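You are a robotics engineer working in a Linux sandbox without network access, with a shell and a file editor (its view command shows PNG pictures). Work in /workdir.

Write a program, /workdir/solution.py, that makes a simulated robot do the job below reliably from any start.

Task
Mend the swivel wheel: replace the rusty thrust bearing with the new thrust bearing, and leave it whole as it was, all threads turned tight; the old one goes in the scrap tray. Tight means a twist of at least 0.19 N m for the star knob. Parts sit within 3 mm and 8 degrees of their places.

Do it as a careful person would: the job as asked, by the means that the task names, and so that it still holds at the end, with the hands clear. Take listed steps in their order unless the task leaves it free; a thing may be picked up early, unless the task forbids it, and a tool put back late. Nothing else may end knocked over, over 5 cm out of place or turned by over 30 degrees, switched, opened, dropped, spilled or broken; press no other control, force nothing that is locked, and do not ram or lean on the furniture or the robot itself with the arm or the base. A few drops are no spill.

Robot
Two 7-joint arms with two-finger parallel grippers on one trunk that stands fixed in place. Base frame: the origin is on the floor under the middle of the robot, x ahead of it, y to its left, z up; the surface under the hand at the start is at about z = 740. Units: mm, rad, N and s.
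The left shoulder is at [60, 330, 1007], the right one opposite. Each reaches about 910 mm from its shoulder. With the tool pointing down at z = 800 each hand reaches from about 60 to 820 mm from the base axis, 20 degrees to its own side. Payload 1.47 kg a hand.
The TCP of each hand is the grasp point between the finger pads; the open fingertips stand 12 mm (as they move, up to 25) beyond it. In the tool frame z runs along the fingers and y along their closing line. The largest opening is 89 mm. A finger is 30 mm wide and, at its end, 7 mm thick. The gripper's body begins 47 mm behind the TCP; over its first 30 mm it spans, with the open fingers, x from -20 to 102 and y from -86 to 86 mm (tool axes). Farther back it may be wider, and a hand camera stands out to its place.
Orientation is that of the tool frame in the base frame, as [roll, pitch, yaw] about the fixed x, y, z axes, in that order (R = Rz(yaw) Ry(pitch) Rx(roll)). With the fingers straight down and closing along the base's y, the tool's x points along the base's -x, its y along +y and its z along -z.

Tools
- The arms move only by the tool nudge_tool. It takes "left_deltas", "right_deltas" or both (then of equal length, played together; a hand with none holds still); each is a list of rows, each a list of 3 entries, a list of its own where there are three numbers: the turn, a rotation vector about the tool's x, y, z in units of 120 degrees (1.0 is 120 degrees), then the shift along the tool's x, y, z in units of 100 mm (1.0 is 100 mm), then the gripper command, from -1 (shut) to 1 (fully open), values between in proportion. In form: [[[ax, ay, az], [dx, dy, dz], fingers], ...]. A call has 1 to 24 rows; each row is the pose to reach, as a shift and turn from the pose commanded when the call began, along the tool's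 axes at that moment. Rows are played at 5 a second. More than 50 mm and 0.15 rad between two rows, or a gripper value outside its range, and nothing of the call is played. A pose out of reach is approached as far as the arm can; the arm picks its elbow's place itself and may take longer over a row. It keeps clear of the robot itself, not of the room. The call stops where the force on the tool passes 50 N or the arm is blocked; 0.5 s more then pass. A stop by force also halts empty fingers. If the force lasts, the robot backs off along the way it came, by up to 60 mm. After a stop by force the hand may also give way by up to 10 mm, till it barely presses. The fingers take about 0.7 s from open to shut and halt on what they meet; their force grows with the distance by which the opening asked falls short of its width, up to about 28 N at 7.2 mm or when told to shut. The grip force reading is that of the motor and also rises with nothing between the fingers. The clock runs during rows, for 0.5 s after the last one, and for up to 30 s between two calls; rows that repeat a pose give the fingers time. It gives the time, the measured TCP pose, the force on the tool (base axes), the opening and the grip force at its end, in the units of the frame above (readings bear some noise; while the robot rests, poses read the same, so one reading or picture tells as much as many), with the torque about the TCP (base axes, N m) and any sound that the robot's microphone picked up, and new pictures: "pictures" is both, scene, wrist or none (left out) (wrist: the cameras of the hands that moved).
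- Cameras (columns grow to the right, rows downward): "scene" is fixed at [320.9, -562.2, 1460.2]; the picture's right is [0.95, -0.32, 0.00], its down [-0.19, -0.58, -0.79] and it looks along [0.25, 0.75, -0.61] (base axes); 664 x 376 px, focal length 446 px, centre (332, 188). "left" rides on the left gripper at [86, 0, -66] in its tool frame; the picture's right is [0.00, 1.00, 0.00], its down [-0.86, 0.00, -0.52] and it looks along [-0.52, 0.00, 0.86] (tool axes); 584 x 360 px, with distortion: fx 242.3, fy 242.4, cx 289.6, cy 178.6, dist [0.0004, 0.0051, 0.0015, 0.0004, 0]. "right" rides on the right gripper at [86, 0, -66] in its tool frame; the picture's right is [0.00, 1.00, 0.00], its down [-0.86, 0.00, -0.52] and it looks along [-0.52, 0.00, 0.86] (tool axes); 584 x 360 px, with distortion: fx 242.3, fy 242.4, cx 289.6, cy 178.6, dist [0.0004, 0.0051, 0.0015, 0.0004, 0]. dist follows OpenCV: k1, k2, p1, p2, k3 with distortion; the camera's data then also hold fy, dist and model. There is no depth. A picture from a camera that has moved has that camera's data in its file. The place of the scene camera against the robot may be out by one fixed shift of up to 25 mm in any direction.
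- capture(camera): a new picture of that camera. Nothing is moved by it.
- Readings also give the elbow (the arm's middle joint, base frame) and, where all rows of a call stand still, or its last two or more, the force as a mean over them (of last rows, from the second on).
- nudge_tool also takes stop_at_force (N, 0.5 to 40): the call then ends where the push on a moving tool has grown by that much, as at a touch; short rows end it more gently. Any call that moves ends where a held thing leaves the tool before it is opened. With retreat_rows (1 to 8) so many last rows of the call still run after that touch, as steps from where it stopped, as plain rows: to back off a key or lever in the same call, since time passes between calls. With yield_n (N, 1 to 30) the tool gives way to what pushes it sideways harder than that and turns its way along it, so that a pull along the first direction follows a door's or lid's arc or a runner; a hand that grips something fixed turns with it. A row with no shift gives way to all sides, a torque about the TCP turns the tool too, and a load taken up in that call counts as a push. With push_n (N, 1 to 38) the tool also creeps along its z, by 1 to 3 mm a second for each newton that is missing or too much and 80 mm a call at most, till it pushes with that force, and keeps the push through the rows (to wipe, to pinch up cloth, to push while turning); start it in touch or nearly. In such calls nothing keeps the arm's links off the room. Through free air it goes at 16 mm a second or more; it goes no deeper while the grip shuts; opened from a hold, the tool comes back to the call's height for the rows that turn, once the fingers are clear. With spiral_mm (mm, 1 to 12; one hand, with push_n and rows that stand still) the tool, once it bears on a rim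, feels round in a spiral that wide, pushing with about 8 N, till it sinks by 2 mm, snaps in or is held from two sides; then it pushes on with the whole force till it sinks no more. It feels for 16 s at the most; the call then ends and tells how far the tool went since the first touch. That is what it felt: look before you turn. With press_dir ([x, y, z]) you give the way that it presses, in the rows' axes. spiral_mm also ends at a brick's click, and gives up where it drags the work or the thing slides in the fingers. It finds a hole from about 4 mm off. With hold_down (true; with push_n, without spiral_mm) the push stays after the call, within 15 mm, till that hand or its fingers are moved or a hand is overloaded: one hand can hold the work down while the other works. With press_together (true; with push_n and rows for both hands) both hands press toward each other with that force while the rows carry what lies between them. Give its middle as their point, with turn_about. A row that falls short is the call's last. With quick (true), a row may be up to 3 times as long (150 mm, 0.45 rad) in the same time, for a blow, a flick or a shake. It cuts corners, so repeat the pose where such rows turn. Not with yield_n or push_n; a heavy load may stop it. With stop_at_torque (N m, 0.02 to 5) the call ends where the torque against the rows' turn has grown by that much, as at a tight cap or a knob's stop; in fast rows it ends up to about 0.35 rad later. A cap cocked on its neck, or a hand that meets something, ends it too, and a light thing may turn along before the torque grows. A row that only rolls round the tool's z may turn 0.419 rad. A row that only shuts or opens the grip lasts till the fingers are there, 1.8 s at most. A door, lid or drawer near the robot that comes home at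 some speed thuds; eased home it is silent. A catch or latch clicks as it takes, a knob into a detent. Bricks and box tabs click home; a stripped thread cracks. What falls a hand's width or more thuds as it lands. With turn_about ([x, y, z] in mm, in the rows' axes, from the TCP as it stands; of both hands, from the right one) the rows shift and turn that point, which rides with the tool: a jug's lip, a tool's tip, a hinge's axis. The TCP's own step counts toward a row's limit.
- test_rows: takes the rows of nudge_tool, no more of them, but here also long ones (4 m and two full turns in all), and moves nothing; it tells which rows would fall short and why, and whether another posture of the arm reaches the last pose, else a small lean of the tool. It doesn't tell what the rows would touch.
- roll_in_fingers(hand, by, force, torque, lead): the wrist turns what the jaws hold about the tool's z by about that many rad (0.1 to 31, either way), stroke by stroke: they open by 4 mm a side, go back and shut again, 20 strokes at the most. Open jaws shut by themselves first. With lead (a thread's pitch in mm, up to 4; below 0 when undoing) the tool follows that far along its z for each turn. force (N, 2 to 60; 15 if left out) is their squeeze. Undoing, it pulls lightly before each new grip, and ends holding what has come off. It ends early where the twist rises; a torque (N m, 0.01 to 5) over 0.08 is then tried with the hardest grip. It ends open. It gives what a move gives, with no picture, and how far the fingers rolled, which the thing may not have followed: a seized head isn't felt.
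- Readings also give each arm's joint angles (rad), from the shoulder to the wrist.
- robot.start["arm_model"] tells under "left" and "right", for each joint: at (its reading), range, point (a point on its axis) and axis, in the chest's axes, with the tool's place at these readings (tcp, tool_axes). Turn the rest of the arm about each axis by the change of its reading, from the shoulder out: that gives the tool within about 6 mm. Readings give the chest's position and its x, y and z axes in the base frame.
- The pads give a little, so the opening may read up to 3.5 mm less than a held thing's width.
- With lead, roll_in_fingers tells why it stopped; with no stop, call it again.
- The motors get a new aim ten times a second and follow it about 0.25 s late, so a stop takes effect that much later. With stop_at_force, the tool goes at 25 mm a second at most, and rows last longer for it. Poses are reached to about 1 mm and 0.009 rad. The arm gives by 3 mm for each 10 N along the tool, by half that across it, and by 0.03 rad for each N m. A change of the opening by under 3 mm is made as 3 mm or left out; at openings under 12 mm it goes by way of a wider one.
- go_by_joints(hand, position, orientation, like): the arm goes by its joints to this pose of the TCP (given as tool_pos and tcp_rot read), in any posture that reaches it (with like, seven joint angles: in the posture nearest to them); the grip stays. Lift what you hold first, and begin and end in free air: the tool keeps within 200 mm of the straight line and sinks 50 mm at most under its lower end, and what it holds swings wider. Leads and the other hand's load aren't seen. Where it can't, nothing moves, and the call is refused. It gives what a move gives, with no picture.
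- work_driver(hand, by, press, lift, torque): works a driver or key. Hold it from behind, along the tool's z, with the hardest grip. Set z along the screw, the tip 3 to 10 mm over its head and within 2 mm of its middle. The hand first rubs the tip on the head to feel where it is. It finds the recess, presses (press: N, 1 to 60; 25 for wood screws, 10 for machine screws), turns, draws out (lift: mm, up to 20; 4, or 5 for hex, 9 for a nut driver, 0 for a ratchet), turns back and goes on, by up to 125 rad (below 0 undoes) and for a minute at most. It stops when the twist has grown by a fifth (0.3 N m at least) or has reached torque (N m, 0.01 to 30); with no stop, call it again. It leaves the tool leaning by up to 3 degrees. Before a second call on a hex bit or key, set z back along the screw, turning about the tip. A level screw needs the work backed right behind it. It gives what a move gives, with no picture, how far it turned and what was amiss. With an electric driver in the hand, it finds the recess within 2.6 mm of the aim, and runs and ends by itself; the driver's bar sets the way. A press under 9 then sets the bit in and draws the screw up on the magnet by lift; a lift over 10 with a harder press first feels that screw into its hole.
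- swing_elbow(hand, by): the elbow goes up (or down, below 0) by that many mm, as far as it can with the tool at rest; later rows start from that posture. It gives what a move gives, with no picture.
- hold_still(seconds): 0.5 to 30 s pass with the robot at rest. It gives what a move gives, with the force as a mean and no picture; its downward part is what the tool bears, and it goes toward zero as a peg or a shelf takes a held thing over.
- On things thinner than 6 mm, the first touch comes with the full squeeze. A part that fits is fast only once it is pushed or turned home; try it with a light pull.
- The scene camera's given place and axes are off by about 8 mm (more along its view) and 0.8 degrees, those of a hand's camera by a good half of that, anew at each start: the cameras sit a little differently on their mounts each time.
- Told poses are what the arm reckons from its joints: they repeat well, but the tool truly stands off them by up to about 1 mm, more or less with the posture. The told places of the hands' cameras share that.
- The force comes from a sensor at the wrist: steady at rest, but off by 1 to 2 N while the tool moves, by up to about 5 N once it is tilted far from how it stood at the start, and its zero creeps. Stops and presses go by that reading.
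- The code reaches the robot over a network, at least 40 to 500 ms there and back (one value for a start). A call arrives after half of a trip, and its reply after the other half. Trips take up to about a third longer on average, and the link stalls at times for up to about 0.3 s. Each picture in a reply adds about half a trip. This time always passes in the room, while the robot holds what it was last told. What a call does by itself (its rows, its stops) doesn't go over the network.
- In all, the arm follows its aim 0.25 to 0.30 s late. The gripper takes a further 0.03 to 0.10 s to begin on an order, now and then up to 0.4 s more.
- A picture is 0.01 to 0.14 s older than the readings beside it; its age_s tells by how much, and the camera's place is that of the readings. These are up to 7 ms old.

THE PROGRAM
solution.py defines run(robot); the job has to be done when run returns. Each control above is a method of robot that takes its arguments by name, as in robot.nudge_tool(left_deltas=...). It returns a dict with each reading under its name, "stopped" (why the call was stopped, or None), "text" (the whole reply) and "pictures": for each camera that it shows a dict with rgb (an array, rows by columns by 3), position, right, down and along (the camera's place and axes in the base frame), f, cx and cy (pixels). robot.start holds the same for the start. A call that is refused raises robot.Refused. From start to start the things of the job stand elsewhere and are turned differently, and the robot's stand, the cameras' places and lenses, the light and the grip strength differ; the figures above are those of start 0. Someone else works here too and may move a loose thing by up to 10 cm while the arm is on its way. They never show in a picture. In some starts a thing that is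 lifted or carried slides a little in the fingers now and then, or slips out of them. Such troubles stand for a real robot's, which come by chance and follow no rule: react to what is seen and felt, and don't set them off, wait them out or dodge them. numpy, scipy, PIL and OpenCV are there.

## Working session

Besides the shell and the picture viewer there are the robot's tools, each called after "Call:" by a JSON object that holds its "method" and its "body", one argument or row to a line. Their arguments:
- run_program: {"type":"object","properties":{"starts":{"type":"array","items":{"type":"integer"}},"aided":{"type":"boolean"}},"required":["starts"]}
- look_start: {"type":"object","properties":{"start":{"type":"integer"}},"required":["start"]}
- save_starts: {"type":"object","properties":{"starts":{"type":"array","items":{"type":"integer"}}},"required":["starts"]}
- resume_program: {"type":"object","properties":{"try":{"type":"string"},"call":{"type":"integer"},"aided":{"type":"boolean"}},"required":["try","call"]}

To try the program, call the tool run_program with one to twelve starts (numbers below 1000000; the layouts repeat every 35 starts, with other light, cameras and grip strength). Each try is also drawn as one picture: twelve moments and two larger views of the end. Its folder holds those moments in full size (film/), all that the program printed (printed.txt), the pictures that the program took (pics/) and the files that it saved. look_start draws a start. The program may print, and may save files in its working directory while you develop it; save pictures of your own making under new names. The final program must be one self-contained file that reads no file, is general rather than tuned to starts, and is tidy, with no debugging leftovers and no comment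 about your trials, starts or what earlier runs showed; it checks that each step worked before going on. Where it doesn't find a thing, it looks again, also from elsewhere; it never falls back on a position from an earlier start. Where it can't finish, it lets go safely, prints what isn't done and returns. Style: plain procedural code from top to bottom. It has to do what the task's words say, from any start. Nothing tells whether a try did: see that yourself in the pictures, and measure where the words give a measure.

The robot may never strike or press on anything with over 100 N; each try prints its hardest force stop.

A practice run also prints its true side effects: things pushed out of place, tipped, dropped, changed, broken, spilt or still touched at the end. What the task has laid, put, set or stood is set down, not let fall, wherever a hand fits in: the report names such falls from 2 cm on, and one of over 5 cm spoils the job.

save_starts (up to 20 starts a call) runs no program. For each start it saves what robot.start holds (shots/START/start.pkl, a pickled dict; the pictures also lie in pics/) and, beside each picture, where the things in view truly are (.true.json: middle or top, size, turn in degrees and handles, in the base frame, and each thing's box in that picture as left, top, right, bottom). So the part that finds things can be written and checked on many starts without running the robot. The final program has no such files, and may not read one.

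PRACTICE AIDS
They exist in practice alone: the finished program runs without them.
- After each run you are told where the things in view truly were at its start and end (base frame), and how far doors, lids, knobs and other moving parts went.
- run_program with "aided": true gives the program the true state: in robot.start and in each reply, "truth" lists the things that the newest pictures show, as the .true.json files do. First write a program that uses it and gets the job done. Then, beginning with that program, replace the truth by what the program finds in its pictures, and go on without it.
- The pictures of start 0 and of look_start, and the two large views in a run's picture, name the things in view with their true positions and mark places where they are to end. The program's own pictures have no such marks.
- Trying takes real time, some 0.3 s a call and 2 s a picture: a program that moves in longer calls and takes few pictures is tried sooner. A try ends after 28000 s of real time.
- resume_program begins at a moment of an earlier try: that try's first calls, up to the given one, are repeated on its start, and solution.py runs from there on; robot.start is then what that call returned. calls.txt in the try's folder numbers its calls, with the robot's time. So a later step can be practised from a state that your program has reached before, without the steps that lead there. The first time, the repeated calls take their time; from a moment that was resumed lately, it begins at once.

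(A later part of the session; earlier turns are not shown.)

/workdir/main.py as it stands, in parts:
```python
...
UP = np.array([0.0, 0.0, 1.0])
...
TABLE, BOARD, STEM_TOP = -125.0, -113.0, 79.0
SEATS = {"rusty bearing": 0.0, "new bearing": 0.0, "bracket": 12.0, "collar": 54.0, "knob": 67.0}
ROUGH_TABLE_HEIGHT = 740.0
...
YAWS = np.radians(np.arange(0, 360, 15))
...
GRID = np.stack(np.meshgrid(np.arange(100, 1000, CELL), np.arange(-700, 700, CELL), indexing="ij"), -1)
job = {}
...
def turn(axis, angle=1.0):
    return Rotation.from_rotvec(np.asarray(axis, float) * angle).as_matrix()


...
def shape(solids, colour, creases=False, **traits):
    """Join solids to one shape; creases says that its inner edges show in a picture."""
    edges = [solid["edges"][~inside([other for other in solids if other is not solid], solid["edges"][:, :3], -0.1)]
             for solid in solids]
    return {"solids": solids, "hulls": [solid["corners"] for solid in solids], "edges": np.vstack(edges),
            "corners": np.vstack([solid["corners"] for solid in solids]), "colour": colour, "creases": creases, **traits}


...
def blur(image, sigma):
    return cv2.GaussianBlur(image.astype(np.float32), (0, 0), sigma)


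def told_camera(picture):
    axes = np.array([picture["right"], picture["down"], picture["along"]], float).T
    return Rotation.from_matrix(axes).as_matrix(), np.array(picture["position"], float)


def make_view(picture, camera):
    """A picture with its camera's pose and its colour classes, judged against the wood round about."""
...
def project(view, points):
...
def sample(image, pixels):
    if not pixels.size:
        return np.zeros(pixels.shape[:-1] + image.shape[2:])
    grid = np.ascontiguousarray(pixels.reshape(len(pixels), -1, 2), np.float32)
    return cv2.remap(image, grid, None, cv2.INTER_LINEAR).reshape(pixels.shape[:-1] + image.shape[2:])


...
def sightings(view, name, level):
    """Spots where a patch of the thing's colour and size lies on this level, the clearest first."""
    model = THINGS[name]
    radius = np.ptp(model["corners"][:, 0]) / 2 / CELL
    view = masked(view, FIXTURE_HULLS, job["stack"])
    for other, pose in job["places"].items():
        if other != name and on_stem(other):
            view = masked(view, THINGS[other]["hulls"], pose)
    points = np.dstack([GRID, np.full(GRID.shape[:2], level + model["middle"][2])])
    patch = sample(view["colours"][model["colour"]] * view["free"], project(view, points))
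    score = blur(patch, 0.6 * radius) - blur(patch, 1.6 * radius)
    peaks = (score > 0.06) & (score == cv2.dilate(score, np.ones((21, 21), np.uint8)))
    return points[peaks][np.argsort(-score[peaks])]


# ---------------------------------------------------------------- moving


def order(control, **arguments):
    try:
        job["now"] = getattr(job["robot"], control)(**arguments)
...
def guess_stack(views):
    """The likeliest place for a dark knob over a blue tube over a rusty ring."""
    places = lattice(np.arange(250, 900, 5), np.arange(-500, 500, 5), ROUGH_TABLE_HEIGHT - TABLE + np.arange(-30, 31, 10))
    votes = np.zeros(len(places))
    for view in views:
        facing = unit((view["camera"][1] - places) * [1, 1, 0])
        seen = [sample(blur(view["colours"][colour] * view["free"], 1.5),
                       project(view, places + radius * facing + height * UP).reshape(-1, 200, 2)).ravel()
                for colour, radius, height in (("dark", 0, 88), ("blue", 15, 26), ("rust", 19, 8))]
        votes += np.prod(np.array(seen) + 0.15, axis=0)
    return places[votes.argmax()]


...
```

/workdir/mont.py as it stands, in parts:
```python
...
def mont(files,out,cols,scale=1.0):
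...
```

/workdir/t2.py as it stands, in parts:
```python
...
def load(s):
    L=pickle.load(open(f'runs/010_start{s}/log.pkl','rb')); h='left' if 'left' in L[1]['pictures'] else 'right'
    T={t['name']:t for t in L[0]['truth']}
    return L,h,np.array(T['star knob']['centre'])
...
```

```bash
cd /workdir && sed -n 800,1160p main.py
```

```text
        angles = heading(pose[0][:, 0]) + np.arange(5) * 2 * np.pi / 5 if name == "knob" else YAWS[:12]
        lines = [(turn(UP, angle)[:, 0], corners) for angle in angles]
    return [(sign * line, body) for line, body in lines for sign in (1, -1) if abs(line[2]) < 0.35]


def upright_lean(hold):
    """The lean of the hand at which its load stands upright."""
    return np.arctan2(-hold[0][0, 2], -hold[0][2, 2])


def plan_pick(name, goal):
    """The best grip on a thing: hand, stance, width, and the thing's pose in the tool frame."""
    model, pose = THINGS[name], job["places"][name]
    heights, wide = height_map(6), height_map(16, skip=name)
    floor = placed(model["corners"], pose)[:, 2].min()
    lift_off = job["stack"][1][2] + STEM_TOP + 11 - floor if on_stem(name) else 45
    best = {}
    for number, (line, body) in enumerate(grip_lines(name)):
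        across = unit(line * [1, 1, 0])
        width, yaw = np.ptp(body @ across), heading(across) - np.pi / 2
        middle = placed(model["middle"] * ([1, 0, 1] if len(body) < len(model["corners"]) else 1), pose)
        middle += across * ((body @ across).min() + width / 2 - middle @ across)
        straighten = turn_onto(line, across)
        gripped = straighten @ pose[0], middle + straighten @ (pose[1] - middle)
        points, reach = cloud(gripper_hulls(min(89, width + 18))), tip_reach(width)
        for lean, ahead in lattice(LEANS, np.arange(0, 13, 2), [0])[:, :2]:
            axes = pose_of([0, 0, 0, yaw, lean])[0]
            tip = middle - 9 * UP + np.sign(lean) * ahead * np.cross(across, UP)
            hand_points = placed(points, (axes, tip - reach * axes[:, 2]))
            lift = max(0, 2 + rise(heights, hand_points), 2 + floor - tip[2] + 15 * abs(np.sin(lean)))
            stance = np.r_[tip - reach * axes[:, 2] + lift * UP, yaw, lean]
            sideways, _, depth = (tip + lift * UP - middle) @ axes
            bite = min(depth, 14 - abs(sideways), 7)
            if bite < 1.2 or (lean == 0 and ahead):
                continue
            hold = chained(inverse(pose_of(stance)), gripped)
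            left_over = abs(upright_lean(hold) - np.clip(upright_lean(hold), min(LEANS), max(LEANS)))
            cost = -3 * bite + 5 * abs(lean) + 0.1 * ahead + 40 * left_over + 4 * (width < 35 and name == "bracket")
            cost += 3 * (rise(wide, hand_points + lift * UP) > 0)
            for hand in [job["main"]] if on_stem(name) else SIDES:
                total = cost + strain(hand, stance) + strain(hand, stance + RAISE * lift_off) + effort(hand, stance)
                key = hand, lean, number if name == "bracket" else 0
                if total < best.get(key, (np.inf,))[0]:
                    best[key] = total, hand, stance, width, hold
    options = [option[1:] for option in sorted(best.values(), key=lambda option: option[0])]
    if not options:
        raise Mishap(f"there is no room to take the {name}")
    return next((option for option in options if goal == "table" or plan_put(option[0], name, *option[2:], goal)), options[0])


def free_spots(hand):
    """Places on the table with room all round, which both hands reach."""
    table = job["stack"][1][2] + TABLE
    spots = lattice(np.arange(300, 700, 20), np.arange(-400, 401, 20), [table])
    spots = spots[height_map(76)[cells(spots)] < table + 1]
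    for taken in job["taken spots"]:
        spots = spots[np.linalg.norm(spots - taken, axis=1) > 70]
    spans = np.max([np.linalg.norm((spots - shoulder)[:, :2], axis=1) for shoulder in job["shoulders"].values()], axis=0)
    cost = np.linalg.norm(spots - job["stack"][1], axis=1) + 3 * np.maximum(0, spans - 680)
    return spots[np.argsort(cost)[:4]]


def plan_put(hand, name, width, hold, goal):
    """Where a load goes down: the spot, the stance at which it lands, the lowest one, and the one above."""
    model, upright = THINGS[name], upright_lean(hold)
    lean, yaws, tilts = np.clip(upright, min(LEANS) - 0.1, max(LEANS) + 0.1), YAWS, (0, 0.15, -0.15, 0.3, -0.3)
    if goal != "table" and abs(lean - upright) > 0.01:
        return None
    if goal == "stem":
        if hand != job["main"] or (name == "knob" and abs(upright) > 0.12):
            return None
        spots, tilts = [job["stack"][1] + (STEM_TOP - 1 if name == "knob" else SEATS[name]) * UP], [0]
        if name == "knob":
            yaws = [bearing_from_shoulder(hand, spots[0]) - 0.8]
        if name == "bracket":
            yaws = [heading(job["stack"][0][:, 0]) - heading((pose_of([0, 0, 0, 0, lean])[0] @ hold[0])[:, 0])]
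    else:
        spots = [job["places"]["tray"][1] + 4 * UP] if goal == "tray" else free_spots(hand)
    heights, wide = height_map(6, skip=name), height_map(16, skip=name)
    points, load = cloud(gripper_hulls(width + 14)), placed(cloud(model["hulls"]), hold)
    anchor = hold[1] if goal == "stem" else placed(model["middle"], hold)
    options = []
    for (rank, yaw, tilt) in lattice(range(len(spots)), yaws, tilts):
        spot, axes = spots[int(rank)], pose_of([0, 0, 0, yaw, lean + tilt])[0]
        landing = np.r_[spot - axes @ anchor, yaw, lean + tilt]
        landing[2] = spot[2] - (placed(model["corners"], hold) @ axes[2]).min()
        hand_points = placed(points, pose_of(landing))
        hand_lift = rise(heights, hand_points) + 1 + tip_reach(width) - tip_reach(width + 14)
        hover = landing + RAISE * max(14 if goal == "stem" else 45, 11 + rise(heights, placed(load, pose_of(landing))))
        cost = strain(hand, landing) + strain(hand, hover) + effort(hand, landing) + 2 * rank + 40 * abs(tilt)
        cost += max(0, hand_lift) + 3 * (rise(wide, hand_points) > max(0, hand_lift))
        if hand_lift < 16 and cost < np.inf:
            options.append((cost, spot, landing, landing + RAISE * max(-6, hand_lift), hover))
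    return min(options, key=lambda option: option[0])[1:] if options else None


# ---------------------------------------------------------------- the work


def take_hold(name, hold):
    job["held"], job["hold"] = name, hold
    job["openings"][job["hand"]] = 0
    del job["places"][name]


def let_go():
    name, job["held"] = job["held"], None
    if name:
        job["places"][name] = chained(tool_pose(), job["hold"])
        job["traces"][name] = placed(THINGS[name]["middle"], job["places"][name])
    set_opening(min(89, max(44, float(reading("grip_width")) + 14)))


def confirm(name):
    """See the thing from where the hand is, or else go and find it."""
    if not see(look(), name):
        find(name)


def pick(name, goal):
    for _ in range(6):
        hand, stance, width, hold = plan_pick(name, goal)
        use(hand)
        job["openings"][hand] = min(89, width + 18)
        travel(stance + 45 * RAISE)
        confirm(name)
        if reached(name, goal):
            return
        hand, stance, width, hold = plan_pick(name, goal)
        if hand == job["hand"] and is_near(stance + 45 * RAISE):
            break
    else:
        raise Mishap(f"the {name} doesn't stay in one place")
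    job["openings"][hand] = min(89, width + 18)
    move(stance + 40 * RAISE)
    if move(stance, step=4, touch=7):
        raise Mishap(f"the fingers met something on the way to the {name}")
    hold = chained(inverse(tool_pose()), chained(pose_of(stance), hold))
    set_opening(0)
    if abs(reading("grip_width") - width) > 9 or reading("grip_width") < 19:
        raise Mishap(f"the fingers missed the {name}")
    take_hold(name, (hold[0], hold[1]))
    if not lift_clear():
        move(stance, step=3, touch=10)
        let_go()
        raise Mishap(f"the {name} sticks")
    look()


def reach_for_knob():
    """Bring the open fingers round the knob on the stem."""
    use(job["main"])
    job["openings"][job["hand"]] = 64
    start, height = present_stance(), job["places"]["knob"][1][2] + 35
    yaw = start[3] if is_near(np.r_[job["stack"][1][:2], start[2:]]) else bearing_from_shoulder(job["hand"], job["stack"][1]) + np.pi
    stance = np.r_[job["stack"][1][:2], height, yaw, 0]
    travel(stance + 24 * RAISE)
    if move(stance, step=4, touch=7):
        raise Mishap("the fingers met something on the way to the knob")


def roll_knob(direction, torque):
    """Turn the knob stroke by stroke till the wrist tells why it can go no further."""
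    for _ in range(6):
        move(np.r_[job["stack"][1][:2], present_stance()[2:4], 0])
        stopped = order("roll_in_fingers", hand=job["hand"], by=31 * direction, force=25, torque=torque,
                        lead=THREAD_PITCH * direction)
        if stopped:
            return stopped
    return "it turns on and on"


def unscrew():
    reach_for_knob()
    hold = chained(inverse(tool_pose()), job["places"]["knob"])
    stopped = roll_knob(-1, 0.8)
    if "come off" not in stopped:
        raise Mishap(f"the knob didn't come off: {stopped}")
    take_hold("knob", hold)
    if not lift_clear(10):
        let_go()
        raise Mishap("the knob is still on its thread")
    look()


def start_thread(unloaded):
    """Give the knob most of a turn under a light push, and tell by a light pull whether it has caught."""
    about = (job["hold"][1] * [1, 1, 0]).tolist()
    axis = tool_pose()[0].T @ -UP
    play([(axis * angle, (0, 0, 0)) for angle in np.linspace(0, 2.2, 18)[1:]], push_n=5, turn_about=about)
    play([(axis * angle, (0, 0, 0)) for angle in np.linspace(0, 2.2, 18)[1:]], push_n=5, turn_about=about)
    for _ in range(6):
        play([((0, 0, 0), (0, 0, -1.0))] * 3)
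        if reading("contact_force")[2] < unloaded - 2.5:
            play([((0, 0, 0), (0, 0, 0.8))])
            return True
    return False


def is_bare(view, spot):
    points = spot + lattice(*[np.arange(-30, 31, 5)] * 2, [0])
    free = sample(view["free"], project(view, points))
    return ((1 - sample(view["colours"]["wood"], project(view, points))) * free).mean() < 0.12


def put(name, goal):
    """Set the load down at its goal or, where that can't be done from this grip, on the table."""
    nudges = [(0, 0), (0, 0), (1.5, 0), (-1.5, 0), (0, 1.5), (0, -1.5)]
    for _ in range(14):
        width = float(reading("grip_width"))
        if goal != "table" and not (nudges and plan_put(job["hand"], name, width, job["hold"], goal)):
            goal = "table"
        plan = plan_put(job["hand"], name, width, job["hold"], goal)
        if not plan:
            break
        travel(plan[3])
        view, unloaded = look(), reading("contact_force")[2]
        if goal == "tray" and not see_loose(view, "tray"):
            find("tray")
        plan = plan_put(job["hand"], name, width, job["hold"], goal)
        if not plan or not is_near(np.r_[plan[3][:2], present_stance()[2], plan[3][3:]]):
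            continue
        spot, landing, lowest, hover = plan
        if goal == "table" and not is_bare(view, spot):
            job["taken spots"].append(spot)
            continue
        nudge = np.r_[nudges.pop(0), 0, 0, 0] if goal == "stem" else 0
        move(hover + nudge)
        touched = move(lowest + nudge, step=2, touch=4)
        short = present_stance()[2] - landing[2]
        if name == "knob" and goal == "stem":
            landed = touched and short < 8 and start_thread(unloaded)
        else:
            landed = short < 17
        if landed:
            let_go()
            lift_clear(24 if name == "knob" and goal == "stem" else 45)
            confirm(name)
            return
        if goal == "table":
            job["taken spots"].append(spot)
        lift_clear(5)
        look()
    raise Mishap(f"there is nowhere to put the {name}")


def reached(name, goal):
    if name not in job["places"]:
        return False
    rotation, origin = pose = job["places"][name]
    height = origin[2] - job["stack"][1][2]
    if goal == "stem":
        askew = name == "bracket" and abs(wrap(heading(rotation[:, 0]) - heading(job["stack"][0][:, 0]))) > 0.08
        return on_stem(name) and not askew and (name == "knob" or height < SEATS[name] + 2.5)
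    in_tray = placed(placed(THINGS[name]["middle"], pose), inverse(job["places"]["tray"]))
    in_tray = np.abs(in_tray[:2]).max() < 52 and in_tray[2] < 30
    return in_tray if goal == "tray" else not in_tray and rotation[2, 2] > 0.97 and height < BOARD + 4


def back_off():
    """After a mishap: open an empty hand, and draw straight up."""
    try:
        if not job["held"]:
            let_go()
        lift_clear(20)
    except Mishap as mishap:
        print(mishap)


def transfer(name, goal):
    """Bring a part to the table, the tray or the stem, whatever befalls it on the way."""
    unsure = False
    for _ in range(8):
        try:
            if not job["held"]:
                if unsure or name not in job["places"]:
                    find(name)
                if reached(name, goal):
                    return
                if name == "knob" and on_stem(name):
                    unscrew()
                else:
                    pick(name, goal)
            if job["held"]:
                put(name, goal)
            unsure = False
        except Mishap as mishap:
            print(f"Trying again: {mishap}.")
            back_off()
            unsure = True
    if not reached(name, goal):
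        raise Mishap(f"the {name} couldn't be brought to the {goal}")


def feels_tight():
    """Grip the knob and twist on in small steps, till the wrist reads the torque that is wanted."""
    move(np.r_[job["stack"][1][:2], present_stance()[2], bearing_from_shoulder(job["hand"], job["stack"][1]) + np.pi, 0])
    unloaded = reading("wrist_torque")[2]
    set_opening(0)
    twist = 0.0
    for _ in range(12):
        play([((0, 0, 0.02), (0, 0, 0))] * 3)
        twist = reading("wrist_torque")[2] - unloaded
        if twist > TIGHT:
            break
    set_opening(64)
    return twist > TIGHT


def tighten():
    for _ in range(4):
        try:
            transfer("knob", "stem")
            reach_for_knob()
            roll_knob(1, TIGHT)
            tight = feels_tight()
            lift_clear(24)
            confirm("knob")
            if tight and on_stem("knob") and job["places"]["knob"][1][2] < job["stack"][1][2] + SEATS["knob"] + 2.5:
                return
        except Mishap as mishap:
            print(f"Trying again: {mishap}.")
            back_off()
    raise Mishap("the knob isn't tight on its seat")


def withdraw():
    """Set down whatever is still held, and take the hand out of the way."""
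    try:
        if job["held"]:
            travel(np.r_[free_spots(job["hand"])[0] + 90 * UP, present_stance()[3:]])
            move(present_stance() - 90 * RAISE, step=2, touch=4)
            let_go()
            lift_clear()
        if job["stack"]:
            travel(rest_stance(job["hand"]))
    except Mishap as mishap:
        print(f"The hand isn't clear: {mishap}.")


def run(robot):
    start = robot.start
    chest = np.array(start["chest axes"]).T, np.array(start["chest position"])
    job.clear()
    job.update({"robot": robot, "now": start, "hand": "left", "held": None, "stack": None, "places": {}, "traces": {},
                "mounts": {}, "taken spots": [], "openings": {hand: 89 for hand in SIDES},
                "shoulders": {hand: placed(np.array(start["arm_model"][hand]["point"][0]), chest) for hand in SIDES}})
    steps = [("knob", "table"), ("collar", "table"), ("bracket", "table"), ("rusty bearing", "tray"),
             ("new bearing", "stem"), ("bracket", "stem"), ("collar", "stem"), ("knob", "stem")]
    try:
        find_stack()
        find("tray")
        find("new bearing")
        while steps:
            transfer(*steps[0])
            steps.pop(0)
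        tighten()
        print("The new bearing is in, the knob is tight, and the rusty bearing is in the tray.")
    except Mishap as mishap:
        print(f"Stopped: {mishap}. Not done:", *(f"{name} to the {goal}," for name, goal in steps), "tightening the knob.")
    withdraw()
```

```bash
cd /workdir && cat t7.py; cat dev.py; cat mont.py; cat last.sh; ls runs; ls runs/010_start2
```

```text
import main as M, pickle, json, numpy as np, time
np.set_printoptions(precision=1,suppress=True)
for s in range(35):
    st=pickle.load(open(f'shots/{s}/start.pkl','rb'))
    T={}
    for c in ('scene','left','right'):
        T.update({t['name']:t for t in json.load(open(f'shots/{s}/pics/000_{c}.true.json'))['things']})
    t0=time.time()
    views={k:M.make_view(p,M.told_camera(p)) for k,p in st['pictures'].items()}
    g=M.guess_stack(list(views.values())); k=np.array(T['star knob']['centre'])-[0,0,80]
    M.job.update(stack=(np.eye(3),k),places={n:(np.eye(3),k+M.SEATS[n]*M.UP) for n in ('rusty bearing','bracket','collar','knob')})
    out=[]
    for n,p in (('tray',T['scrap']['top']),('new bearing',T['new thrust bearing']['centre'])):
        for c,v in views.items():
            S=M.sightings(v,n,746); d=np.linalg.norm(S[:,:2]-p[:2],axis=1)
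            out.append(f"{c[0]}{d.argmin() if len(d) and d.min()<40 else '-'}/{len(d)}({d.min() if len(d) else 0:.0f})")
    print(s,g-k,*out,round(time.time()-t0,1))
from vis import *
import pickle,json
np.set_printoptions(precision=2,suppress=True,linewidth=200)
MP=np.array([86.,0,-66]); MR=np.array([[0,1,0],[-0.8558,0,-0.5173],[-0.5173,0,0.8558]]).T
MR=Rotation.from_matrix(MR).as_matrix()
def cam(c): return Rotation.from_matrix(np.array([c['right'],c['down'],c['along']]).T).as_matrix(),np.array(c['position'],float)
def toolof(c):
    C,p=cam(c); R=C@MR.T; return R,p-R@MP
def loadpic(f):
    c=json.load(open(f+'.json')); c['rgb']=cv2.imread(f+'.png')[...,::-1].copy(); return c
def draw(view,items,k=4,pad=15,gamma=0.7,size=None):
    px=[visible_edges(view,m,R,t)[1] for m,R,t in items]
    a=np.vstack(px+[project(view,t[None]) for m,R,t in items])
    H,W=view['free'].shape
    x0,y0=np.clip(a.min(0)-pad,0,[W-20,H-20]).astype(int); x1,y1=np.clip(a.max(0)+pad,[x0+10,y0+10],[W,H]).astype(int)
    if size: k=size/max(x1-x0,y1-y0)
    im=(255*(view['rgb'][y0:y1,x0:x1,::-1]/255)**gamma).astype(np.uint8)
    im=cv2.resize(im,None,fx=k,fy=k,interpolation=cv2.INTER_CUBIC)
    for p in px:
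        for u,v in p: cv2.circle(im,(int((u-x0+.5)*k),int((v-y0+.5)*k)),1,(0,255,0),-1)
    return im
from mont import mont
import sys,cv2,numpy as np
def mont(files,out,cols,scale=1.0):
    ims=[cv2.imread(f) if isinstance(f,str) else f for f in files]
    ims=[cv2.resize(i,None,fx=scale,fy=scale,interpolation=cv2.INTER_CUBIC if scale>1 else cv2.INTER_AREA) for i in ims]
    h=max(i.shape[0] for i in ims);w=max(i.shape[1] for i in ims)
    rows=(len(ims)+cols-1)//cols
    M=np.zeros((rows*h,cols*w,3),np.uint8)
    for k,i in enumerate(ims):
        M[k//cols*h:k//cols*h+i.shape[0],k%cols*w:k%cols*w+i.shape[1]]=i
    cv2.imwrite(out,M)
if __name__=='__main__':
    mont(sys.argv[4:],sys.argv[1],int(sys.argv[2]),float(sys.argv[3]))
d=$(ls -d runs/* | tail -1); echo $d; cut -c1-200 $d/printed.txt | sed -E 's/\[-?3\.1[0-9]*, -?0\.0[0-9]*, -?3\.1[0-9]*\] //; s/stopped in row [0-9]+ \([a-z]+ hand\): (.{0,16}).*/STOP \1/; s/swivel-//g; s/ T \[[^]]*\]/'"${2:-&}"'/' | head -${1:-80};  tail -1 $d/calls.txt
003_start0
004_start0
005_start0
006_start0
007_start0
008_start0
009_start0
010_start2
010_start23
010_start4
010_start6
calls.txt
film
film.png
log.pkl
pics
printed.txt
solution.py
```

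```bash
cd /workdir && cat > t8.py <<'EOF'
import main as M, pickle, json, numpy as np, cv2, sys
from mont import mont
ims=[]
for s in map(int,sys.argv[1:]):
    st=pickle.load(open(f'shots/{s}/start.pkl','rb'))
    T={}
    for c in ('scene','left','right'):
        T.update({t['name']:t for t in json.load(open(f'shots/{s}/pics/000_{c}.true.json'))['things']})
    views={k:M.make_view(p,M.told_camera(p)) for k,p in st['pictures'].items()}
    k=np.array(T['star knob']['centre'])-[0,0,80]
    M.job.update(stack=(np.eye(3),k),places={n:(np.eye(3),k+M.SEATS[n]*M.UP) for n in ('rusty bearing','bracket','collar','knob')})
    for c,v in views.items():
        im=st['pictures'][c]['rgb'][...,::-1].copy()
        S=M.sightings(v,'new bearing',746)
        for i,p in enumerate(M.project(v,S)):
            cv2.circle(im,tuple(np.round(p).astype(int)),9,(0,0,255),1); cv2.putText(im,str(i),tuple(np.round(p+[8,-4]).astype(int)),0,0.4,(0,0,255))
        ims.append(im)
mont(ims,'v/a.png',3)
EOF
python3 t8.py 3 12 21
```

```text
(no output)
```

View /workdir/v/a.png

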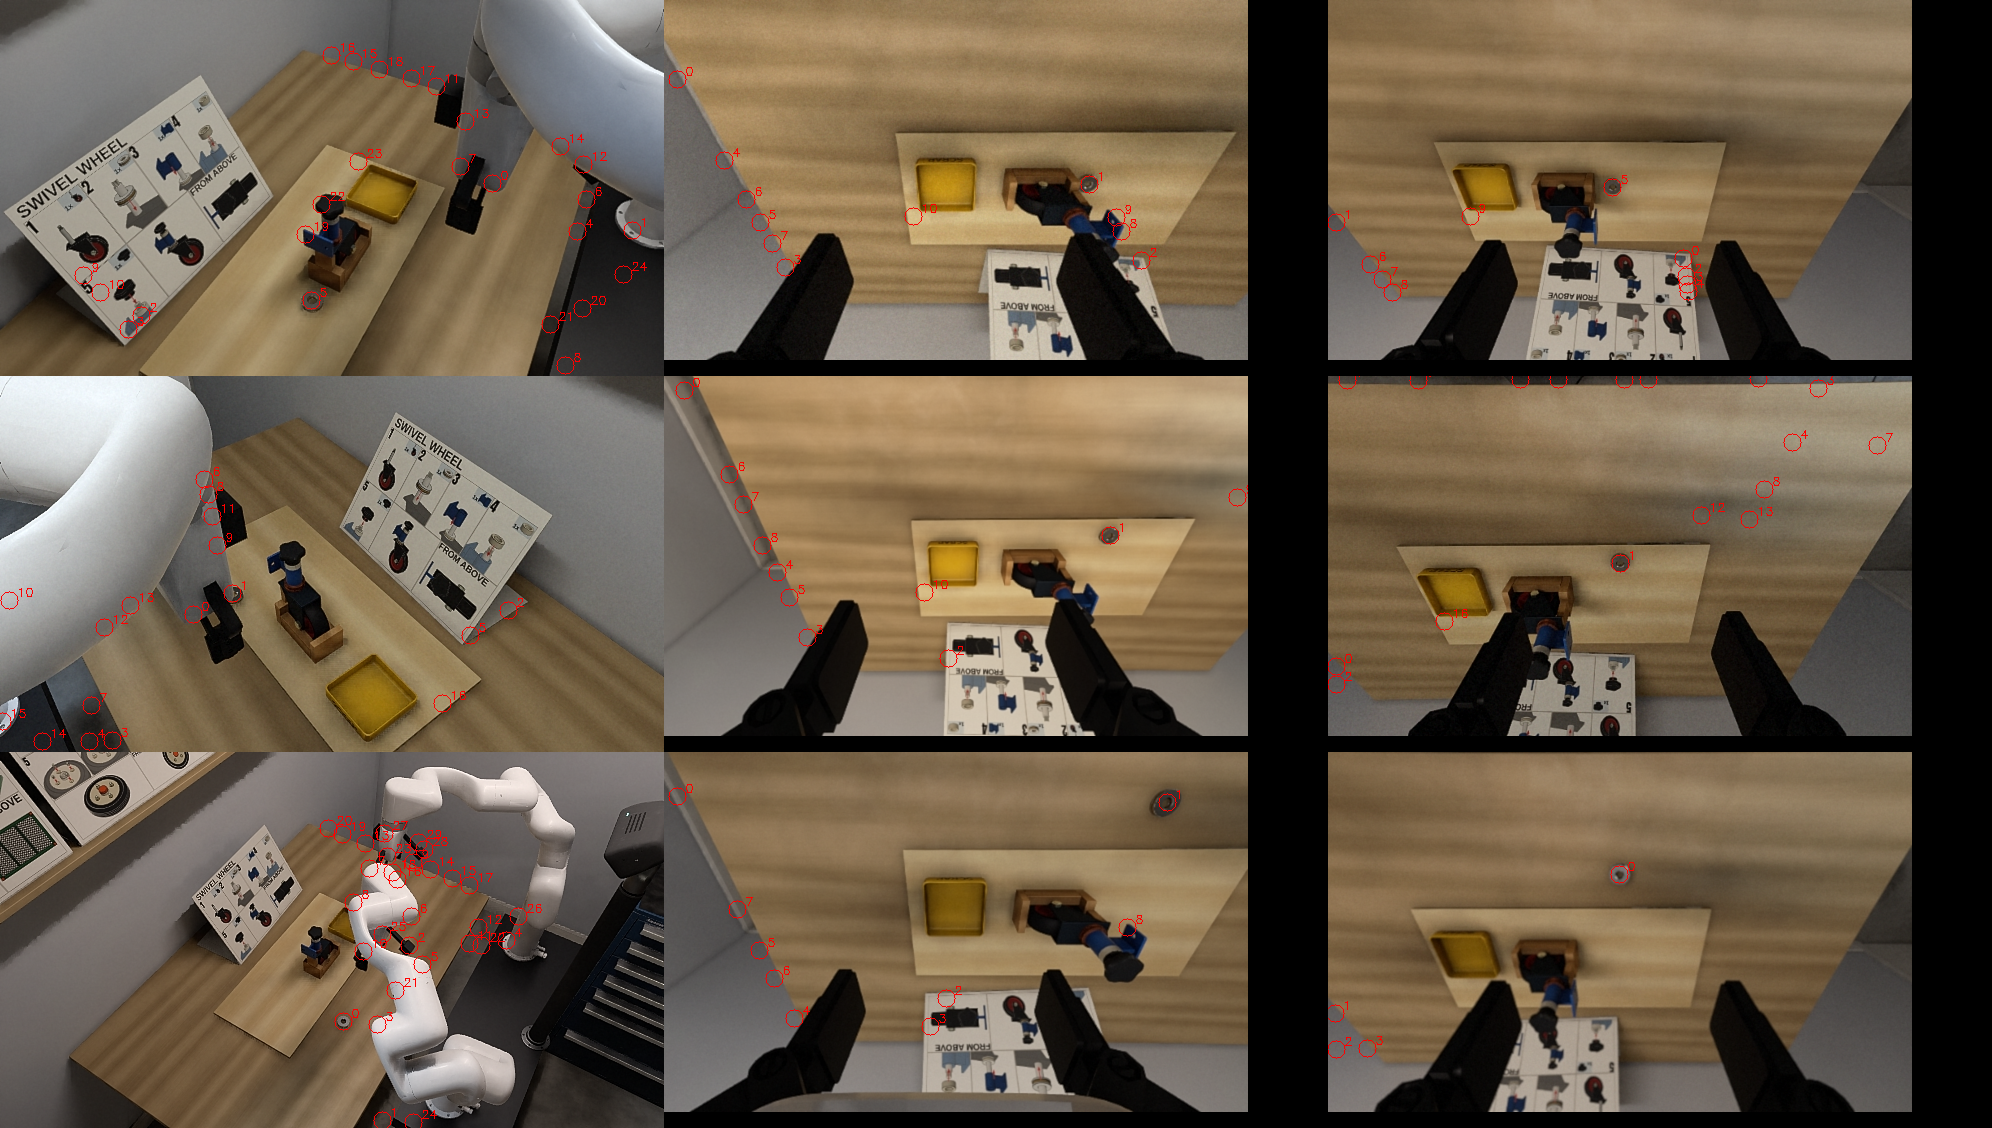

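```bash
cd /workdir && python3 - <<'EOF'
import re
s=open('main.py').read()
old=s[s.index("    score = blur(patch, 0.6 * radius)"):s.index("    return points[peaks]")]
new='''    patch = blur(patch, 0.5 * radius)
    rim = np.linspace(0, 2 * np.pi, 12, endpoint=False)
    around = np.array([np.roll(patch, np.round(2.3 * radius * np.array([np.cos(way), np.sin(way)])).astype(int), (0, 1)) for way in rim])
    score = patch - 0.6 * around.max(0) - around.mean(0)
    peaks = (score > 0.06) & (score == cv2.dilate(score, np.ones((21, 21), np.uint8)))
'''
s=s.replace(old,new)
open('main.py','w').write(s)
EOF
python3 t7.py
```

```text
0 [ 10.  -5. -10.] s0/1(6) r0/1(4) l0/1(17) s6/23(10) r0/125(8) l0/10(11) 0.6
1 [  5.   0. -10.] s0/1(17) r0/1(3) l0/1(7) s-/5(268) r0/15(15) l0/11(4) 0.7
2 [ 20. -20. -30.] s0/1(25) r0/1(7) l0/1(8) s0/12(16) r0/5(13) l0/6(6) 1.1
3 [5. 0. 0.] s0/1(20) r0/1(3) l0/1(11) s0/9(16) r0/8(19) l0/7(10) 1.1
4 [ 10.   5. -10.] s0/1(19) r0/1(9) l0/1(3) s0/9(24) r0/6(10) l0/4(2) 0.7
5 [-5.  5.  0.] s0/1(6) r0/1(11) l0/1(1) s0/6(6) r0/4(15) l0/15(4) 0.8
6 [ 0. -5. 10.] s0/1(20) r0/1(13) l0/1(23) s0/7(33) r0/6(17) l0/6(14) 1.3
7 [-20.  -5.  10.] s0/1(15) r0/1(5) l0/1(13) s0/3(15) r0/19(9) l1/131(17) 0.9
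8 [ 15.   0. -10.] s0/1(20) r0/1(5) l0/1(20) s0/10(13) r0/9(6) l0/11(10) 1.3
9 [0. 5. 0.] s0/1(28) r0/1(11) l0/1(6) s-/132(103) r0/7(17) l1/8(4) 1.1
10 [ 20.   5. -20.] s0/1(21) r0/1(9) l0/1(3) s-/9(86) r0/10(16) l0/8(8) 1.2
11 [ 10.  15. -10.] s0/1(15) r0/1(9) l0/1(7) s0/16(19) r0/22(8) l0/13(4) 0.5
12 [0. 0. 0.] s0/1(15) r0/1(4) l0/1(17) s-/5(78) r0/128(9) l0/9(9) 0.5
13 [ 5. -5.  0.] s0/1(9) r0/1(12) l0/1(15) s1/14(15) r0/9(9) l0/6(8) 0.7
14 [  5. -10.   0.] s0/1(3) r0/1(7) l0/1(19) s0/12(10) r0/4(7) l0/13(6) 0.5
15 [ 10.  -5. -10.] s0/1(16) r0/1(4) l0/1(19) s-/8(96) r0/5(11) l1/10(15) 0.5
16 [ 10.   5. -20.] s0/1(24) r0/1(1) l0/1(6) s0/7(31) r0/3(4) l0/4(8) 0.4
17 [-15.   0.  10.] s0/1(23) r0/1(1) l0/1(17) s0/4(36) r0/124(9) l0/7(4) 0.6
18 [0. 0. 0.] s0/1(8) r0/1(7) l0/1(7) s0/10(8) r0/12(6) l0/7(4) 0.7
19 [  5.  -5. -10.] s0/1(9) r0/1(7) l0/1(16) s0/4(16) r0/6(5) l0/13(15) 0.7
20 [ 10.   5. -10.] s0/1(9) r0/1(7) l0/1(13) s0/7(8) r0/7(14) l0/108(9) 0.6
21 [  5.  -5. -10.] s0/1(19) r0/1(6) l0/1(9) s0/5(17) r0/127(12) l0/4(1) 0.7
22 [-30.  10.  20.] s0/1(10) r0/1(4) l0/1(8) s0/127(13) r0/129(3) l0/131(15) 0.4
23 [0. 0. 0.] s0/1(17) r0/1(8) l0/1(13) s0/5(16) r0/7(1) l0/5(7) 0.4
24 [ 25. -15. -30.] s0/1(25) r0/1(7) l0/1(16) s0/125(17) r0/17(1) l0/18(12) 0.4
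25 [-25.   5.  20.] s0/1(33) r0/1(5) l0/1(13) s-/14(47) r0/22(3) l0/18(0) 0.3
26 [-15.   0.  10.] s0/1(14) r0/1(4) l0/1(12) s0/8(25) r0/7(18) l0/132(7) 0.3
27 [-25. -20.  30.] s0/1(17) r0/1(15) l0/1(29) s0/6(19) r0/136(18) l0/9(8) 0.3
28 [ 10.  10. -30.] s0/1(14) r0/1(4) l0/1(18) s0/11(6) r1/3(3) l1/8(15) 0.3
29 [0. 0. 0.] s0/1(37) r0/1(8) l0/1(13) s1/10(21) r0/14(15) l0/8(7) 0.3
30 [5. 0. 0.] s0/1(3) r0/1(13) l0/1(11) s0/124(13) r0/125(11) l0/4(10) 0.9
31 [ 10.   5. -10.] s0/1(21) r0/1(11) l0/1(5) s0/7(35) r1/19(13) l0/22(4) 0.4
32 [ 15.  10. -10.] s0/1(30) r0/1(16) l0/1(8) s1/7(32) r1/17(22) l0/12(7) 0.9
33 [-15.  -5.  10.] s0/1(18) r0/1(7) l0/1(1) s0/9(14) r0/7(1) l0/10(5) 0.4
34 [ -5. -10.   0.] s0/1(13) r0/1(9) l0/1(7) s-/125(87) r-/6(76) l0/129(12) 0.5
```

```bash
cd /workdir && python3 t8.py 0 28 34
```

```text
(no output)
```

View /workdir/v/a.png

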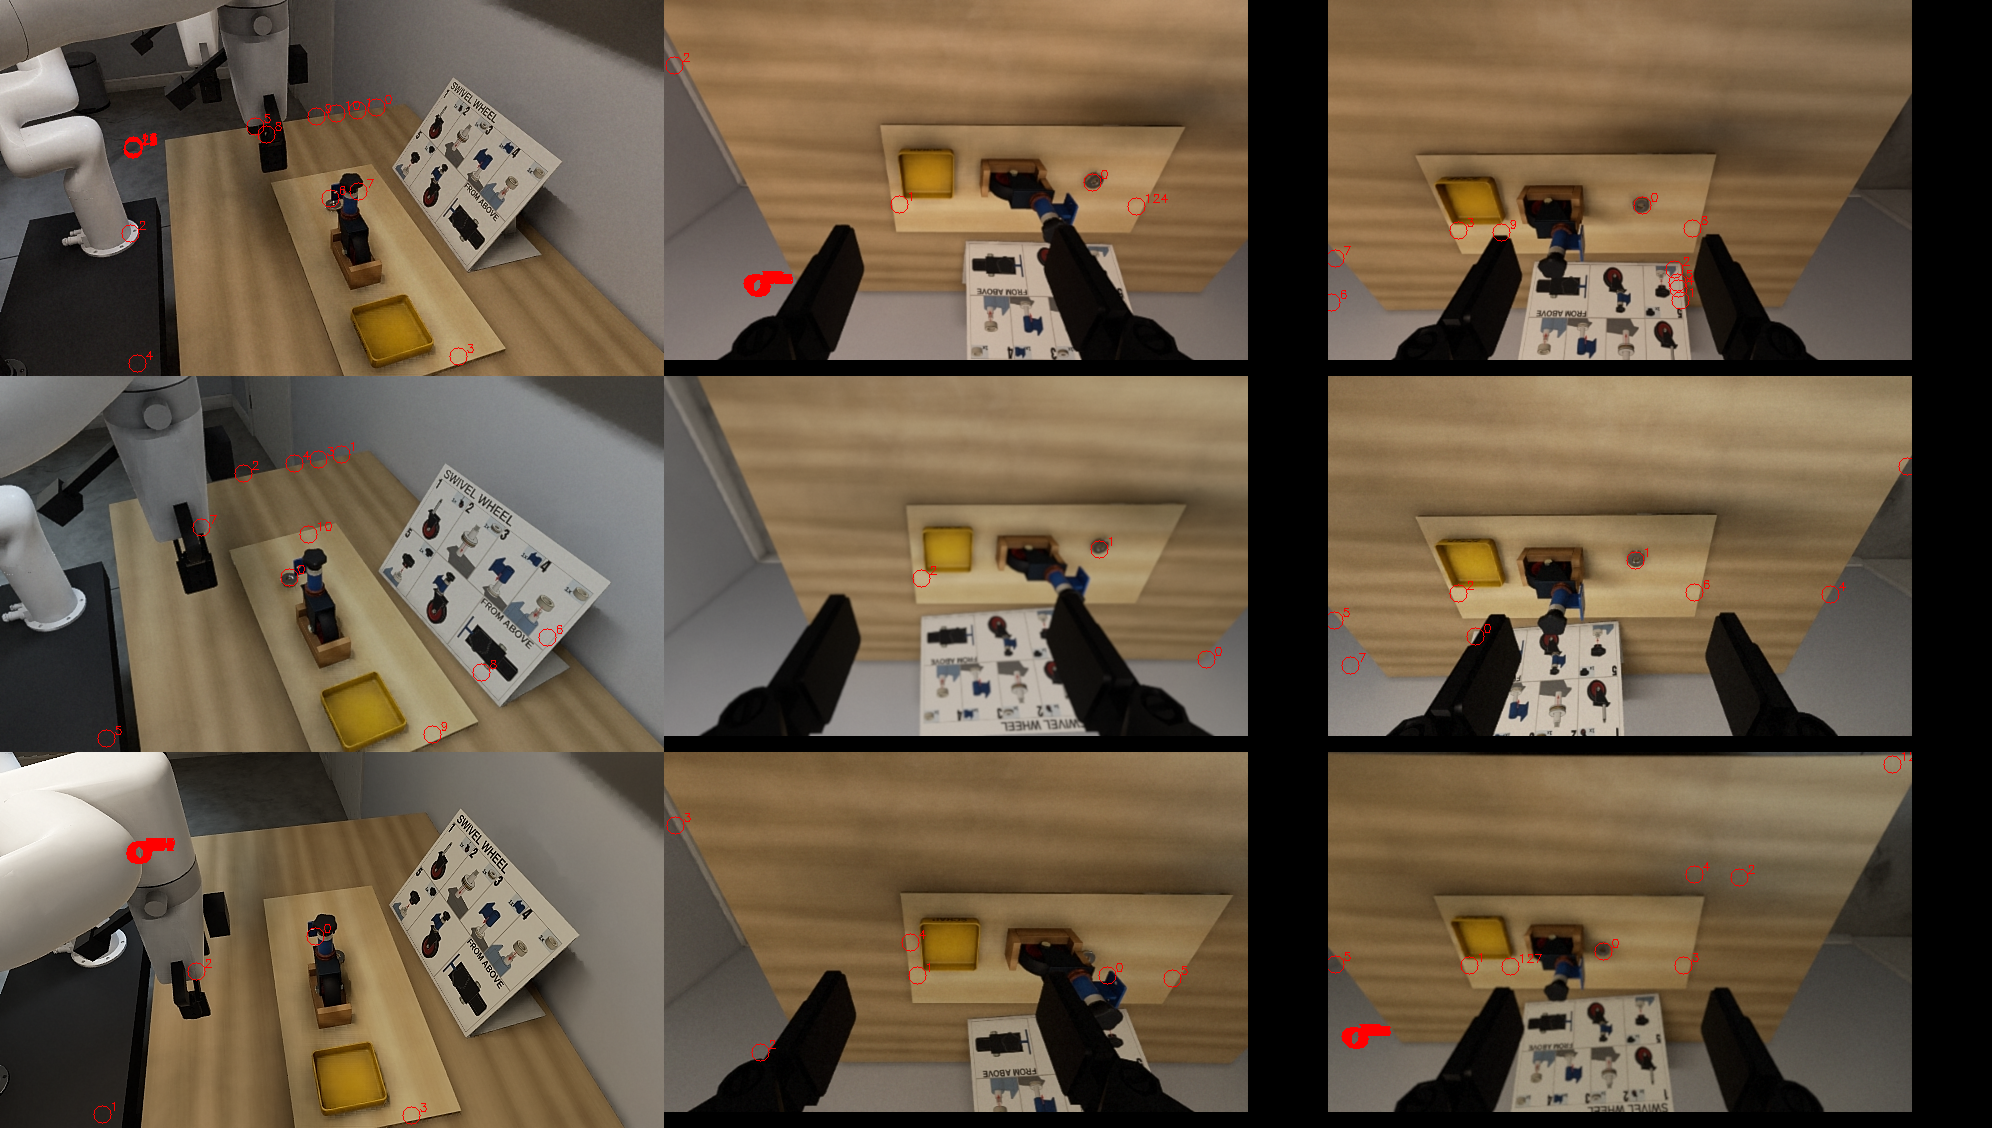

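```bash
cd /workdir && df -h . | tail -1; du -sh runs; ls runs/010_start2/pics | head -12; head -8 runs/010_start2/calls.txt; python3 - <<'EOF'
import pickle
L=pickle.load(open('/workdir/runs/010_start2/log.pkl','rb'))
print(L[0].keys()); print(L[1].keys()); print(type(L[1]['truth'])); print(L[1]['truth'] if not isinstance(L[1]['truth'],dict) else L[1]['truth'])
print({k:v for k,v in L[1]['pictures'][list(L[1]['pictures'])[0]].items() if k!='rgb'})
print(L[0]['arm_model']['left'].keys())
EOF
```

```text
/dev/vda        252G  1.6G   80G   2% /
134M	runs
000_left.json
000_left.png
000_right.json
000_right.png
000_scene.json
000_scene.png
003_left.json
003_left.png
006_left.json
006_left.png
008_left.json
008_left.png
1 2.3 s nudge_tool
2 4.5 s nudge_tool
3 4.9 s capture
4 6.3 s nudge_tool
5 6.7 s capture
6 7.9 s nudge_tool
7 8.3 s capture
8 10.5 s nudge_tool
dict_keys(['stopped', 'text', 'time', 'left_tool_pos', 'left_tcp_rot', 'left_contact_force', 'left_wrist_torque', 'left_grip_width', 'left_gripper_force', 'left_joint angles', 'left_elbow', 'right_tool_pos', 'right_tcp_rot', 'right_contact_force', 'right_wrist_torque', 'right_grip_width', 'right_gripper_force', 'right_joint angles', 'right_elbow', 'chest position', 'chest axes', 'truth', 'pictures', 'arm_model'])
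dict_keys(['stopped', 'text', 'taken', 'truth', 'pictures'])
<class 'list'>
[{'name': 'new thrust bearing', 'centre': [613.0, 139.0, 758.0], 'size': [40.0, 40.0, 12.0], 'yaw': 131.0, 'tilt': 0, 'foot_top_z': [752.0, 764.0]}, {'name': 'swivel bracket', 'centre': [575.0, 65.0, 898.0], 'size': [59.0, 56.0, 42.0], 'yaw': -90.0, 'tilt': 0, 'foot_top_z': [877.0, 919.0]}, {'name': 'height collar', 'centre': [575.0, 50.0, 925.0], 'size': [30.0, 30.0, 12.0], 'yaw': -90.0, 'tilt': 0, 'foot_top_z': [919.0, 931.0]}, {'name': 'star knob', 'centre': [575.0, 50.0, 945.0], 'size': [46.0, 44.0, 26.0], 'yaw': -90.0, 'tilt': 0, 'foot_top_z': [932.0, 958.0]}, {'name': 'rusty thrust bearing', 'centre': [575.0, 50.0, 871.0], 'size': [40.0, 40.0, 12.0], 'yaw': -90.0, 'tilt': 0, 'foot_top_z': [865.0, 877.0]}, {'name': 'scrap', 'top': [575.0, -175.0, 756.0], 'size': [114.0, 114.0], 'yaw': -90.0}, {'name': 'swivel wheel fork', 'centre': [575.0, 18.0, 848.0], 'size': [116.0, 58.0, 192.0], 'yaw': -90.0, 'tilt': 0, 'foot_top_z': [752.0, 944.0]}, {'name': 'swivel wheel kit board', 'centre': [615.0, 50.0, 800.0], 'size': [640.0, 300.0, 120.0], 'yaw': -90.0, 'tilt': 0, 'foot_top_z': [740.0, 860.0]}, {'name': 'scrap tray', 'centre': [575.0, -175.0, 766.0], 'size': [120.0, 120.0, 28.0], 'yaw': -90.0, 'tilt': 0, 'foot_top_z': [752.0, 780.0]}]
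{'position': array([ 408. ,   50.2, 1104.1]), 'right': array([-7.e-04,  1.e+00, -4.e-04]), 'down': array([8.572e-01, 8.000e-04, 5.150e-01]), 'along': array([ 0.515 ,  0.    , -0.8572]), 'f': 242.3, 'cx': 289.6, 'cy': 178.6, 'fy': 242.4, 'dist': array([0.0004, 0.0051, 0.0015, 0.0004, 0.    ]), 'model': 'radial', 'age_s': 0.03}
dict_keys(['at', 'range', 'point', 'axis', 'slides', 'tcp', 'tool_axes'])
```

```bash
cd /workdir && python3 - <<'EOF'
s=open('main.py').read()
old=s[s.index("    points = np.dstack([GRID, np.full"):s.index("# ---------------------------------------------------------------- moving")]
new='''    points = np.dstack([GRID, np.full(GRID.shape[:2], level + model["middle"][2])])
    pixels = project(view, points)
    patch, wood = (blur(sample(view["colours"][colour] * view["free"], pixels), 0.5 * radius) for colour in (model["colour"], "wood"))
    rim = [np.round(2.3 * radius * turn(UP, angle)[0, :2]).astype(int) for angle in YAWS[::2]]
    alike, bare = (np.array([np.roll(image, step, (0, 1)) for step in rim]) for image in (patch, wood))
    score = (patch - 0.6 * alike.max(0) - alike.mean(0)) * (0.3 + bare.mean(0))
    span = np.min([np.linalg.norm(GRID - shoulder[:2], axis=2) for shoulder in job["shoulders"].values()], axis=0)
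    peaks = (score > 0.06) & (score == cv2.dilate(score, np.ones((21, 21), np.uint8))) & (span < 780) & (GRID[..., 0] > 230)
    return points[peaks][np.argsort(-score[peaks])]


'''
s=s.replace(old,new)
s=s.replace("ROUGH_TABLE_HEIGHT - TABLE + np.arange(-30, 31, 10))","[ROUGH_TABLE_HEIGHT - TABLE])")
open('main.py','w').write(s)
s=open('t7.py').read()
s=s.replace("M.job.update(","M.job.update(shoulders={h:np.array(st['arm_model'][h]['point'][0])+st['chest position'] for h in M.SIDES},")
open('t7.py','w').write(s)
EOF
python3 t7.py
```

```text
0 [  0. -10.   0.] s0/1(3) r0/1(9) l0/1(17) s1/5(10) r0/3(6) l0/4(11) 0.8
1 [-5.  0.  0.] s0/1(17) r0/1(8) l0/1(7) s-/1(265) r0/13(15) l0/5(1) 0.8
2 [5. 0. 0.] s0/1(16) r0/1(9) l0/1(11) s0/5(16) r0/4(14) l0/3(6) 0.7
3 [5. 0. 0.] s0/1(23) r0/1(4) l0/1(12) s0/5(17) r0/6(21) l0/4(9) 0.7
4 [0. 5. 0.] s0/1(19) r0/1(11) l0/1(9) s0/5(24) r0/3(10) l0/2(2) 0.9
5 [-5.  5.  0.] s0/1(7) r0/1(11) l0/1(10) s0/4(6) r0/2(15) l0/9(4) 0.7
6 [10. -5.  0.] s0/1(22) r0/1(13) l0/1(25) s0/3(33) r0/3(17) l0/4(14) 0.5
7 [-10.   0.   0.] s0/1(16) r0/1(5) l0/1(9) s0/2(16) r0/9(9) l0/8(17) 0.6
8 [5. 0. 0.] s0/1(21) r0/1(8) l0/1(24) s0/6(11) r0/5(9) l0/5(10) 0.5
9 [0. 5. 0.] s0/1(30) r0/1(14) l0/1(6) s-/7(105) r0/6(17) l0/7(4) 0.5
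10 [0. 5. 0.] s0/1(20) r0/1(9) l0/1(9) s-/4(120) r0/6(16) l0/4(9) 0.6
11 [0. 5. 0.] s0/1(16) r0/1(9) l0/1(7) s0/11(19) r0/20(8) l0/8(2) 0.4
12 [0. 0. 0.] s0/1(17) r0/1(3) l0/1(16) s-/1(481) r0/4(9) l0/6(11) 0.4
13 [ 5. -5.  0.] s0/1(10) r0/1(9) l0/1(19) s0/6(11) r0/4(8) l0/6(10) 0.4
14 [  5. -10.   0.] s0/1(4) r0/1(11) l0/1(20) s0/10(10) r0/6(7) l0/8(6) 0.5
15 [ 5. -5.  0.] s0/1(14) r0/1(3) l0/1(20) s-/2(141) r0/3(11) l0/5(15) 0.5
16 [-5.  0.  0.] s0/1(25) r0/1(7) l0/1(11) s0/5(30) r0/3(4) l0/2(8) 0.4
17 [ 0. -5.  0.] s0/1(28) r0/1(5) l0/1(20) s0/2(36) r0/3(8) l0/5(4) 0.5
18 [0. 0. 0.] s0/1(11) r0/1(9) l0/1(4) s0/5(7) r0/9(6) l0/4(2) 0.4
19 [-10. -10.   0.] s0/1(6) r0/1(11) l0/1(17) s0/4(16) r0/5(4) l0/8(16) 0.4
20 [0. 0. 0.] s0/1(10) r0/1(11) l0/1(9) s0/4(7) r0/3(14) l0/7(9) 0.5
21 [-5. -5.  0.] s0/1(20) r0/1(8) l0/1(8) s0/3(17) r0/3(12) l0/2(1) 0.5
22 [0. 0. 0.] s0/1(13) r0/1(9) l0/1(18) s0/6(14) r0/8(3) l0/7(13) 0.4
23 [0. 0. 0.] s0/1(17) r0/1(13) l0/1(18) s0/4(13) r0/7(3) l0/3(8) 0.4
24 [5. 5. 0.] s0/1(23) r0/1(12) l0/1(21) s0/4(17) r0/15(1) l0/11(13) 0.5
25 [  0. -10.   0.] s0/1(36) r0/1(9) l0/1(15) s-/6(47) r0/14(3) l0/8(0) 0.5
26 [-5.  0.  0.] s0/1(14) r0/1(3) l0/1(19) s0/5(25) r0/5(18) l0/7(7) 0.8
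27 [-10.   0.   0.] s0/1(14) r0/1(14) l0/1(31) s0/5(19) r0/7(18) l0/4(8) 0.7
28 [  0. -10.   0.] s0/1(13) r0/1(10) l0/1(20) s0/6(8) r0/3(3) l0/5(15) 0.5
29 [0. 0. 0.] s0/1(37) r0/1(1) l0/1(17) s0/4(17) r0/12(15) l0/4(6) 0.6
30 [5. 0. 0.] s0/1(7) r0/1(13) l0/1(13) s0/3(13) r0/3(11) l0/3(10) 0.9
31 [0. 5. 0.] s0/1(18) r0/1(14) l0/1(10) s0/6(35) r0/18(13) l0/13(4) 0.8
32 [ 5. 10.  0.] s0/1(35) r0/1(11) l0/1(13) s0/4(29) r0/14(21) l0/5(7) 0.9
33 [-5.  5.  0.] s0/1(17) r0/1(11) l0/1(6) s0/4(15) r0/3(1) l0/8(5) 1.1
34 [ -5. -10.   0.] s0/1(12) r0/1(13) l0/1(11) s-/4(112) r-/5(75) l0/5(12) 0.7
```

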